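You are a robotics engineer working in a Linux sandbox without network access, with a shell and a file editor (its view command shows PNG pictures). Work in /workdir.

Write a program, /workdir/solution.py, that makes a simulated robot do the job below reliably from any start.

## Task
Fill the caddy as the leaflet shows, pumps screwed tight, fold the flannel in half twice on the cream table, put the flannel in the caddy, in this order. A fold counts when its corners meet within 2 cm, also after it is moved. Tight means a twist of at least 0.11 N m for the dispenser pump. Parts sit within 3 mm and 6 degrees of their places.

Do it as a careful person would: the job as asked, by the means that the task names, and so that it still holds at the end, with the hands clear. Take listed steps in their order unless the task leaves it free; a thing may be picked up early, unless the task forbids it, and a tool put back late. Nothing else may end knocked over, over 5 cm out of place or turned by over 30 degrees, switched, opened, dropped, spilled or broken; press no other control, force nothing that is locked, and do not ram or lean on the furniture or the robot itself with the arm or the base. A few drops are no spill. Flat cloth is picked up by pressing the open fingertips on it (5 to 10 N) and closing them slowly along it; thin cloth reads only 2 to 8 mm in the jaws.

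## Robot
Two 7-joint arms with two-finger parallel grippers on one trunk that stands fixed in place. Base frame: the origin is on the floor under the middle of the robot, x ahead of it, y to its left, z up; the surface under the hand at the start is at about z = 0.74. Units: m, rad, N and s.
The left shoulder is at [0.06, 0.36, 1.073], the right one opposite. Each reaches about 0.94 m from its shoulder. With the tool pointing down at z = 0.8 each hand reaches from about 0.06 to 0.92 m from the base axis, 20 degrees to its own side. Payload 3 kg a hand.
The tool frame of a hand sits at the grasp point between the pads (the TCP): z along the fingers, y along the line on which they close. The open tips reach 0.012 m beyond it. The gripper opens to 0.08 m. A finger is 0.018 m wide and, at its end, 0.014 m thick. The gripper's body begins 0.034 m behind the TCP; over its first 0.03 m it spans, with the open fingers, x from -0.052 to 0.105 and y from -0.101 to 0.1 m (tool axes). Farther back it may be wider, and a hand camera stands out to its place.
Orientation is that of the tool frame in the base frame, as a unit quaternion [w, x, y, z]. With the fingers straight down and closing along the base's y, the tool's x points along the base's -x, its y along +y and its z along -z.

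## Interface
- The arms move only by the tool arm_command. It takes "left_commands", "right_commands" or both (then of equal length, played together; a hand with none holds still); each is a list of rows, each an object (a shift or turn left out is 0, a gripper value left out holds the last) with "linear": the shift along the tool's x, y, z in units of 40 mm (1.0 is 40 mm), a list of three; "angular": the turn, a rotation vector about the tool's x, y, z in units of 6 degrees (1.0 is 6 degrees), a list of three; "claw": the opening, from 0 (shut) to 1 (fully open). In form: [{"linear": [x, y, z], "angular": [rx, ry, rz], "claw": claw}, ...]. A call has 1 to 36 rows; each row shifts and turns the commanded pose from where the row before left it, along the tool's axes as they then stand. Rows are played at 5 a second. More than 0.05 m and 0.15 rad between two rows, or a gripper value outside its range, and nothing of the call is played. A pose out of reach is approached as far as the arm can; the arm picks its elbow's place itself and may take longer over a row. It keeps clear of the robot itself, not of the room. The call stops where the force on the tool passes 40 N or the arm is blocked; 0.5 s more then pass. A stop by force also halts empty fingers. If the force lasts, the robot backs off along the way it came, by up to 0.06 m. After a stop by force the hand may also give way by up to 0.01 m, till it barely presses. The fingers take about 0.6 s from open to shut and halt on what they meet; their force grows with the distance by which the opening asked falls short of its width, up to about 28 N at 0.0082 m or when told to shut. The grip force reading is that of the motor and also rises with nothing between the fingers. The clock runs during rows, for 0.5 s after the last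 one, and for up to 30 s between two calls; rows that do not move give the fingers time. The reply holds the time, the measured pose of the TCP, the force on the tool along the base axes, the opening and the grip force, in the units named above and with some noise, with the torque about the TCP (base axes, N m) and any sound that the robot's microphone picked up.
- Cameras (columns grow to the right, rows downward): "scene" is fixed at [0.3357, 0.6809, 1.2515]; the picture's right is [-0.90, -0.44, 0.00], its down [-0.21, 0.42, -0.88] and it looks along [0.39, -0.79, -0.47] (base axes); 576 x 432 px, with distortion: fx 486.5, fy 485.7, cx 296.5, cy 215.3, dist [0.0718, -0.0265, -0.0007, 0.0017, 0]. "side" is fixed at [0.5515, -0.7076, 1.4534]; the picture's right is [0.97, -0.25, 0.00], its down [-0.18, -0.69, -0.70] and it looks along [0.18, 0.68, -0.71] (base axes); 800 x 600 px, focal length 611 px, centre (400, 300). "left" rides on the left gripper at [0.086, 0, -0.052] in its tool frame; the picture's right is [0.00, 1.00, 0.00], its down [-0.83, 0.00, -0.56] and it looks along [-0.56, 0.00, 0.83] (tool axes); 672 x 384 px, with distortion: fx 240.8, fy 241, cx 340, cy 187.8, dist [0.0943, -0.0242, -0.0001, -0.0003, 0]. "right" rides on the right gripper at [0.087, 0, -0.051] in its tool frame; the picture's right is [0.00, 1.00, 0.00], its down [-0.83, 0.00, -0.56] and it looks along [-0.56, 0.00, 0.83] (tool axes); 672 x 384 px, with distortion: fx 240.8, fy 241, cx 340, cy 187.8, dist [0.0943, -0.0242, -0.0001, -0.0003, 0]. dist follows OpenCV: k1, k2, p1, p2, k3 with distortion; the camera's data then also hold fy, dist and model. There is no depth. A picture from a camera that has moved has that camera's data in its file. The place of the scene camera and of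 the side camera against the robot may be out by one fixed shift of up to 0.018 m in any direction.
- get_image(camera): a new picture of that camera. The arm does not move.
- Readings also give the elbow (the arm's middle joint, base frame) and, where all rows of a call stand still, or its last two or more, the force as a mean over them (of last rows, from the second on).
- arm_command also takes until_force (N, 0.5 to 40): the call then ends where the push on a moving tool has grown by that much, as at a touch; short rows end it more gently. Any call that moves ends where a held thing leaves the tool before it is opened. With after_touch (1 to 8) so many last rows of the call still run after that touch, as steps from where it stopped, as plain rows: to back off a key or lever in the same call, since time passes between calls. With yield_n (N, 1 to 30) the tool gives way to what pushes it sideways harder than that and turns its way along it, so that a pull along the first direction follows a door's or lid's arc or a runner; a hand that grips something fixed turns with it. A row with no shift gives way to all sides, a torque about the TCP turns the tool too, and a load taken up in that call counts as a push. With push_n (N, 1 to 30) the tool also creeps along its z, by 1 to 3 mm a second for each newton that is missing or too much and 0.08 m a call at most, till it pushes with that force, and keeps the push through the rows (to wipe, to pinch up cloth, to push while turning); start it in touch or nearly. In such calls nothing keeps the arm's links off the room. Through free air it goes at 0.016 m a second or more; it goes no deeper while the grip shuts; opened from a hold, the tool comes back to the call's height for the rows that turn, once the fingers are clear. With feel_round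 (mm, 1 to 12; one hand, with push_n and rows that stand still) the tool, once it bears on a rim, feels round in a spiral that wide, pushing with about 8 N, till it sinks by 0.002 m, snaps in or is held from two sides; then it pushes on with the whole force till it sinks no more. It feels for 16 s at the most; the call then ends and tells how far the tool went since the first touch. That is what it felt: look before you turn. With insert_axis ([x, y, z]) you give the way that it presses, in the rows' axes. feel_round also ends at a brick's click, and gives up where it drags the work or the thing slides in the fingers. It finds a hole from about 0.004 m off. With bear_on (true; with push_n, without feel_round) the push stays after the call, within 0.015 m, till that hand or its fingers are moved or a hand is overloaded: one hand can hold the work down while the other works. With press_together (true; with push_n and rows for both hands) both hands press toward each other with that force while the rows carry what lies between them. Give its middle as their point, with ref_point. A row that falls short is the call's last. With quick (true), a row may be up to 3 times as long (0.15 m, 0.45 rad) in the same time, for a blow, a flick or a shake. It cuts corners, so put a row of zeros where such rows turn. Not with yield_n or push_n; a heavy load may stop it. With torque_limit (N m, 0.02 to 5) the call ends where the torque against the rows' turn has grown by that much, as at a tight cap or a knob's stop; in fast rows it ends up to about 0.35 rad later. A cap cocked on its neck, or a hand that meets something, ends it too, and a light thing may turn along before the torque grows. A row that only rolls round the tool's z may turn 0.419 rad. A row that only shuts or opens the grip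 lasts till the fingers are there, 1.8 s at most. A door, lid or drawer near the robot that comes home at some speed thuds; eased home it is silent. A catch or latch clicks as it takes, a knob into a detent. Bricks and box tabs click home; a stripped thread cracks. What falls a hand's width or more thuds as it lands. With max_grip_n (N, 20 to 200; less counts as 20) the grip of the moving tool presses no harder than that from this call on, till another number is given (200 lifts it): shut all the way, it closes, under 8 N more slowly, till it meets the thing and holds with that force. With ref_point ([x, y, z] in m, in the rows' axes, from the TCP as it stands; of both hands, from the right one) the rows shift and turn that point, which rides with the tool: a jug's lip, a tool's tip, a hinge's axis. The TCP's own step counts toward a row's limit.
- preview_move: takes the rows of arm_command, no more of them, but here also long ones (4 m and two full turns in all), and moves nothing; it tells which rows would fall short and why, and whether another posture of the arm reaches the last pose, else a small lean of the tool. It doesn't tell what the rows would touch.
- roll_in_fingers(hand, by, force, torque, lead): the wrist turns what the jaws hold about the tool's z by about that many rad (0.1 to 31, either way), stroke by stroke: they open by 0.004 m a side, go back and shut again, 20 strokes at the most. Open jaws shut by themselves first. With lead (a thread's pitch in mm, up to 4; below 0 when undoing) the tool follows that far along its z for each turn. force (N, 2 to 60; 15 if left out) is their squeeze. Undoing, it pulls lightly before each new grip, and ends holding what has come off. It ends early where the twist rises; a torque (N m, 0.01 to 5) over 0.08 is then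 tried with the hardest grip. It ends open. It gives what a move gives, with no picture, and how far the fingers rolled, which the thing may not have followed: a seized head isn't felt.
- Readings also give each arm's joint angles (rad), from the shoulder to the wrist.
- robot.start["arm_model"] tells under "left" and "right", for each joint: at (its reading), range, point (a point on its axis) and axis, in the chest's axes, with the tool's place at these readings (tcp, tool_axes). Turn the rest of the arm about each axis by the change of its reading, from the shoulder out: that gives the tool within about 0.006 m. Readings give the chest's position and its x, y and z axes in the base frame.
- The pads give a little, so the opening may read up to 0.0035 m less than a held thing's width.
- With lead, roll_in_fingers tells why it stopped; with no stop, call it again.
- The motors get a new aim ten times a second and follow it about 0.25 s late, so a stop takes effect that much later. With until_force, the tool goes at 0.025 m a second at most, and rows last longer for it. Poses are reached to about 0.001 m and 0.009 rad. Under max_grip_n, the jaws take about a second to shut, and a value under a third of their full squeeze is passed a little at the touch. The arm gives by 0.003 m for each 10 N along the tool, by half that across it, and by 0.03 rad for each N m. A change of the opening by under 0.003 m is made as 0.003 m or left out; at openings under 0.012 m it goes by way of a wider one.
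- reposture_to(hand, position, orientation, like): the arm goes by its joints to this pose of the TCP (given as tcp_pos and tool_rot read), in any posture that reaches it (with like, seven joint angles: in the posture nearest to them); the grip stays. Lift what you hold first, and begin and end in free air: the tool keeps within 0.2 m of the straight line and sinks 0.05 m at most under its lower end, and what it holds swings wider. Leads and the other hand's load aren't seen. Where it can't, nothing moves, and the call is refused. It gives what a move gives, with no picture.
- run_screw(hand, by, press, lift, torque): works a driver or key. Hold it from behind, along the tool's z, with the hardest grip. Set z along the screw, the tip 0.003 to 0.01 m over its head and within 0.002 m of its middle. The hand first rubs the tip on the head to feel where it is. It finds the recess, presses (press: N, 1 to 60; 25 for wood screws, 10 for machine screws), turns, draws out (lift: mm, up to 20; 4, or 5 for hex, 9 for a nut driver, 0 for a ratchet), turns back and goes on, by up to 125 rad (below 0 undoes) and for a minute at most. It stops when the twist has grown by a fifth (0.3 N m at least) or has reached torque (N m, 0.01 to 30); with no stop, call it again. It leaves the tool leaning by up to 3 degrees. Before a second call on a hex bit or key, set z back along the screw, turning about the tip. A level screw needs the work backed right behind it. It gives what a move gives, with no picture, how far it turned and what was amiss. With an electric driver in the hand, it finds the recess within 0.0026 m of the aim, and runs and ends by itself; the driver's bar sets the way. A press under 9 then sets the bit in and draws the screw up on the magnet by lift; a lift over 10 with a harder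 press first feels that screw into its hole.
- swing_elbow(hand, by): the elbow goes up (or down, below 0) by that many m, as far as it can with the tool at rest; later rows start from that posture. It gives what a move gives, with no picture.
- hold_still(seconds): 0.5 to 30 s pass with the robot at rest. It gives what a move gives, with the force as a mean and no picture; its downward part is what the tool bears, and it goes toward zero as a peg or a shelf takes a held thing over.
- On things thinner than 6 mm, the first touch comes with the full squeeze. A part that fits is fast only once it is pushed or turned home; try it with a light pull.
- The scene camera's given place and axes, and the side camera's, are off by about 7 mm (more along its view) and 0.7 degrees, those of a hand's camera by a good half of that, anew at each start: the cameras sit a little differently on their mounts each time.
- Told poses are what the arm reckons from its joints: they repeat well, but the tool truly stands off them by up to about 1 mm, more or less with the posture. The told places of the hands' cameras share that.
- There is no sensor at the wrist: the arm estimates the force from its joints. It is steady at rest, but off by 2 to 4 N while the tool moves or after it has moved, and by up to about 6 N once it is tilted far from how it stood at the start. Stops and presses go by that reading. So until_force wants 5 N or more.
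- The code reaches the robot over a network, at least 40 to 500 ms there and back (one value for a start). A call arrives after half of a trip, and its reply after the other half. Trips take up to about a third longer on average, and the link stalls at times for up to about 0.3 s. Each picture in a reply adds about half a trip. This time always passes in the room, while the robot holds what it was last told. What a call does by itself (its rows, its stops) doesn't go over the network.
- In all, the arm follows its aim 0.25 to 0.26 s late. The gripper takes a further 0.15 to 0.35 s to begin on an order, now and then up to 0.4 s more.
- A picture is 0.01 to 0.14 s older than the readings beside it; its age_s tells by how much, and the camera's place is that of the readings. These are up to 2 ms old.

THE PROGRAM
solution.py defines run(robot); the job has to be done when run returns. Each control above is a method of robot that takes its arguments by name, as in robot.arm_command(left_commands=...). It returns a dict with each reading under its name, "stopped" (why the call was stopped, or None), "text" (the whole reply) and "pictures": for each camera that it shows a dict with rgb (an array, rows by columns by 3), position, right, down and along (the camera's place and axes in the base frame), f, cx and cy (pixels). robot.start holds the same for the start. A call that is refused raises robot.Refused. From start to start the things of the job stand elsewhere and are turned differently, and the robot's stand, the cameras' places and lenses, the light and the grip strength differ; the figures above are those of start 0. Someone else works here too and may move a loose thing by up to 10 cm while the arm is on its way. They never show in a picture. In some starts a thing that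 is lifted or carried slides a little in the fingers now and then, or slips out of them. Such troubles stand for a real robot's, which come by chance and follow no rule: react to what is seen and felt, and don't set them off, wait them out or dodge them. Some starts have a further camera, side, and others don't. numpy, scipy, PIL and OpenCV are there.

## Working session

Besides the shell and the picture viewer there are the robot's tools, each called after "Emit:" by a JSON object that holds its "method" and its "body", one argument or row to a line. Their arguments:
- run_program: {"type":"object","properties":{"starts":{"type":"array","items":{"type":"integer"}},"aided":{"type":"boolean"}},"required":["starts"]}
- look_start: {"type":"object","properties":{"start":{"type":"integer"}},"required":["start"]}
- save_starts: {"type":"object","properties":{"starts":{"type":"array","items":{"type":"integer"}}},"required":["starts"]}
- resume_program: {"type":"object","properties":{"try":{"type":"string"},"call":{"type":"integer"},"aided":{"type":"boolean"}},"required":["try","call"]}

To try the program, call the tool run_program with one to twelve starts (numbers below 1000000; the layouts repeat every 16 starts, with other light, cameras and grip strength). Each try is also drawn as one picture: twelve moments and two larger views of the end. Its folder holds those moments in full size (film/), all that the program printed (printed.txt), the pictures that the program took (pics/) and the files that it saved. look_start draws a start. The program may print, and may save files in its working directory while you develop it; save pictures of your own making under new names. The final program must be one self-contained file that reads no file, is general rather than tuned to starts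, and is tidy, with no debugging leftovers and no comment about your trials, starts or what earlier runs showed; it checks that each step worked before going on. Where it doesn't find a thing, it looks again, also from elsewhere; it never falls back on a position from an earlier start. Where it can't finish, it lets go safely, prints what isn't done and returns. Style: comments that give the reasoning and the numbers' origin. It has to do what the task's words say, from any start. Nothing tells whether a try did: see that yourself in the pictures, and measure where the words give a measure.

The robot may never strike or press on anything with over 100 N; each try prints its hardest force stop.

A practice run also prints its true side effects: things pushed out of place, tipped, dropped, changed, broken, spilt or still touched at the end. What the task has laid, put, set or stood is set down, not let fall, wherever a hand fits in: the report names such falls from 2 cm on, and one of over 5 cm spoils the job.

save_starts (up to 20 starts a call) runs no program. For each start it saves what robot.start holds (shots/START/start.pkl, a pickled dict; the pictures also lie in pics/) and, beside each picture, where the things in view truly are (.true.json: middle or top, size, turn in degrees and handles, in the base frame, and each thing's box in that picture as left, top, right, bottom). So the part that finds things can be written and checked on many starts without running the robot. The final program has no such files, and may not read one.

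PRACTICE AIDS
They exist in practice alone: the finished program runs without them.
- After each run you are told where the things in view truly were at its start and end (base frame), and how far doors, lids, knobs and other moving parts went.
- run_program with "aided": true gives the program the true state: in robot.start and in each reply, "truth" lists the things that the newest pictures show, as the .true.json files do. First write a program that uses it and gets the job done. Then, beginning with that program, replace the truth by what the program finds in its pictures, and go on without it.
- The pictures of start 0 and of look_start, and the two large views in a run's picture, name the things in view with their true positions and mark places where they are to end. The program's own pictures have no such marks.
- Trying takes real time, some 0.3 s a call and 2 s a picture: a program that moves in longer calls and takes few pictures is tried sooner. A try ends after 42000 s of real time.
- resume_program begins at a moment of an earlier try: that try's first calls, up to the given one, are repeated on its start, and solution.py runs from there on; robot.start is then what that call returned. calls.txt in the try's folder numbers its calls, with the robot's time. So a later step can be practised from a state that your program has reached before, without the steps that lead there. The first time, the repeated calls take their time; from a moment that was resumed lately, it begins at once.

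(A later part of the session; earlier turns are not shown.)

```bash
cd /workdir; ls; ls dev runs; cat dev/lib0.py
```

```text
dev
pics
runs
shots
solution.py
start0
v
dev:
cam.py
e1.py
e2.py
e3.py
e4.py
e5.py
lib0.py
mont.py

runs:
002_start0
003_start1
004_start0
004_start1
004_start2
004_start3
005_start0
005_start1
005_start10
005_start4
005_start5
005_start6
005_start7
005_start8
006_start0
006_start1
006_start10
006_start11
006_start13
006_start14
006_start4
006_start9
import math, time, pickle, json
import numpy as np
import cv2
from scipy.spatial.transform import Rotation as Rot

TABLE = 0.74
_log=open('log.txt','w')
def log(*a): print(*a,file=_log,flush=True)
SH={'left':np.array([0.06,0.36,1.073]),'right':np.array([0.06,-0.36,1.073])}
def span(h,p,R):
    z=R[:,2]; q=np.array(p)-0.207*z-SH[h]; al=q@z
    return math.hypot(al,np.linalg.norm(q-al*z)-0.088)
def rz(a): return Rot.from_rotvec([0,0,a]).as_matrix()
def rv(v): return Rot.from_rotvec(v).as_matrix()
def logm(R): return Rot.from_matrix(R).as_rotvec()
DOWN = np.diag([-1.0,1.0,-1.0])
def qmat(q): return Rot.from_quat([q[1],q[2],q[3],q[0]]).as_matrix()
def down(yaw=0.0, lean=0.0, toward=None):
    """yaw about vertical (deg), lean (deg): fingers point toward azimuth `toward` (default yaw)."""
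    yaw=math.radians(yaw); t=yaw if toward is None else math.radians(toward)
    ax=np.array([math.sin(t),-math.cos(t),0.0])
    return rv(ax*math.radians(lean))@rz(yaw)@DOWN

class Bot:
    def __init__(s, robot):
        s.r=robot; s.last=dict(robot.start); s.n=0; s.truth={}; s.take(robot.start); s.shots=[]
    def take(s,rep):
        s.rep=rep
        s.last.update({k:v for k,v in rep.items() if k!='pictures'})
        if rep.get('truth'):
            t=rep['truth']
            s.truth=t
        return rep
    def pos(s,h): return np.array(s.last[h+'_tcp_pos'],float)
    def rot(s,h): return qmat(s.last[h+'_tool_rot'])
    def force(s,h): return np.array(s.last[h+'_contact_force'],float)
    def width(s,h): return s.last[h+'_grip_width']
    def show(s,h,tag=''):
        l=s.last
        log(f"{tag} t={l['time']:.1f} {h} p={l[h+'_tcp_pos']} q={l[h+'_tool_rot']} F={l[h+'_contact_force']} M={l[h+'_moment']} w={l[h+'_grip_width']} g={l[h+'_gripper_force']} j={l[h+'_joint angles']} stop={s.rep.get('stopped')}")
    def rows(s,h,poses,claws=None):
        p,R=s.pos(h),s.rot(h); out=[]
        for i,(q,S) in enumerate(poses):
            row={'linear':(R.T@(q-p)/0.04).tolist(),'angular':(logm(R.T@S)/math.radians(6)).tolist()}
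            if claws is not None and claws[i] is not None: row['claw']=float(claws[i])
            out.append(row); p,R=q,S
        return out
    def line(s,p0,R0,p1,R1,n):
        w=logm(R0.T@R1)
        return [(p0+(p1-p0)*k/n,R0@rv(w*k/n)) for k in range(1,n+1)]
    def steps(s,p0,R0,p1,R1,v,w=0.14):
        return max(1,math.ceil(np.linalg.norm(p1-p0)/(v*0.2)),math.ceil(np.linalg.norm(logm(R0.T@R1))/w))
    def play(s,paths,claws=None,**kw):
        n=max(len(p) for p in paths.values())
        for i in range(0,n,36):
            args={}
            for h,p in paths.items():
                p=p+[p[-1]]*(n-len(p))
                c=None
                if claws and h in claws and claws[h] is not None:
                    c=claws[h] if isinstance(claws[h],list) else [claws[h]]*n
                    c=c[i:i+36]
                args[h+'_commands']=s.rows(h,p[i:i+36],c)
            rep=s.take(s.r.arm_command(**args,**kw))
            if rep.get('stopped'):
                log('STOPPED',rep['stopped'][:90]); break
            if any(np.linalg.norm(s.pos(h)-p[min(i+36,len(p))-1][0])>0.008 for h,p in paths.items()): log('SHORT',rep['text'][:300]); break
        return rep
    def go(s,h,*wps,v=0.2,claw=None,still=0,**kw):
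        p,R=s.pos(h),s.rot(h); path=[]
        for q,S in wps:
            q=p if q is None else np.array(q,float); S=R if S is None else S
            path+=s.line(p,R,q,S,s.steps(p,R,q,S,v)); p,R=q,S
        path+=[path[-1]]*still
        return s.play({h:path},{h:claw},**kw)
    def go2(s,*wps,v=0.2,claw=None,still=0,**kw):
        cur={h:(s.pos(h),s.rot(h)) for h in ('left','right')}; paths={'left':[],'right':[]}
        for wp in wps:
            nx={}
            for h,(q,S) in zip(('left','right'),wp):
                nx[h]=(cur[h][0] if q is None else np.array(q,float),cur[h][1] if S is None else S)
            n=max(s.steps(*cur[h],*nx[h],v) for h in nx)
            for h in nx: paths[h]+=s.line(*cur[h],*nx[h],n)
            cur=nx
        for h in paths: paths[h]+=[paths[h][-1]]*still
        return s.play(paths,{'left':claw,'right':claw},**kw)
    def grip(s,h,c,**kw):
        return s.take(s.r.arm_command(**{h+'_commands':[{'claw':c}]},**kw))
    def extra(s): return [l for l in s.rep['text'].split('\n') if not l.startswith(('left_','right_','chest','time'))]
    def look(s,cam,tag=None):
        rep=s.take(s.r.get_image(camera=cam))
        pic=rep['pictures'][cam]
        if tag:
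            d=dict(pic); d['readings']={k:v for k,v in s.last.items() if k not in('text','arm_model')}; d['cam']=cam
            pickle.dump(d,open(f'shot_{tag}.pkl','wb'))
        return pic
    def things(s):
        t=s.truth
        return t['things'] if isinstance(t,dict) and 'things' in t else t
    def thing(s,name):
        return [t for t in s.things() if t['name']==name and 'centre' in t]
    def cloth(s,tag=''):
        t=s.thing('flannel')
        if t: log(tag,'cloth',t[0]['own_corners'],'open',t[0]['lies_open'],'top',t[0]['top_z']); return np.array(t[0]['own_corners'])
    def pinch(s,h,xy,R,opening=0.04,push=7,z=TABLE):
        ax=R[:,2]
        p=np.array([xy[0],xy[1],z+0.012])
        s.go(h,(p-ax*0.08,R),(p-ax*0.015,R),claw=opening/0.08)
        s.go(h,(p+ax*0.01,R),v=0.02,until_force=6); s.show(h,'touch')
        n=8
        rows=[{'claw':opening/0.08}]*2+[{'claw':opening/0.08*(1-k/n)} for k in range(1,n+1)]+[{'claw':0}]*2
        s.take(s.r.arm_command(**{h+'_commands':rows},push_n=push)); s.show(h,'pinched')
    def close(s,hands,opening,n=4):
        rows=[{'claw':opening/0.08*(1-k/n)} for k in range(1,n+1)]
        return s.take(s.r.arm_command(**{h+'_commands':rows for h in hands}))
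    def opento(s,hands,opening,n=2):
        rows=[{'claw':opening/0.08*(k/n)} for k in range(1,n+1)]
        return s.take(s.r.arm_command(**{h+'_commands':rows for h in hands}))
def P(xy,z): return np.array([xy[0],xy[1],z])
def unit(v): v=np.array(v,float); return v/np.linalg.norm(v)
def az(v): return math.degrees(math.atan2(v[1],v[0]))
def dirv(a): return np.array([math.cos(math.radians(a)),math.sin(math.radians(a))])
LAYOUT_X=[0.673,0.5391,0.5452,0.6507,0.5985,0.6015,0.5872,0.5061,0.6139,0.6183,0.6348,0.5665,0.5005,0.6411,0.6867,0.562]
```

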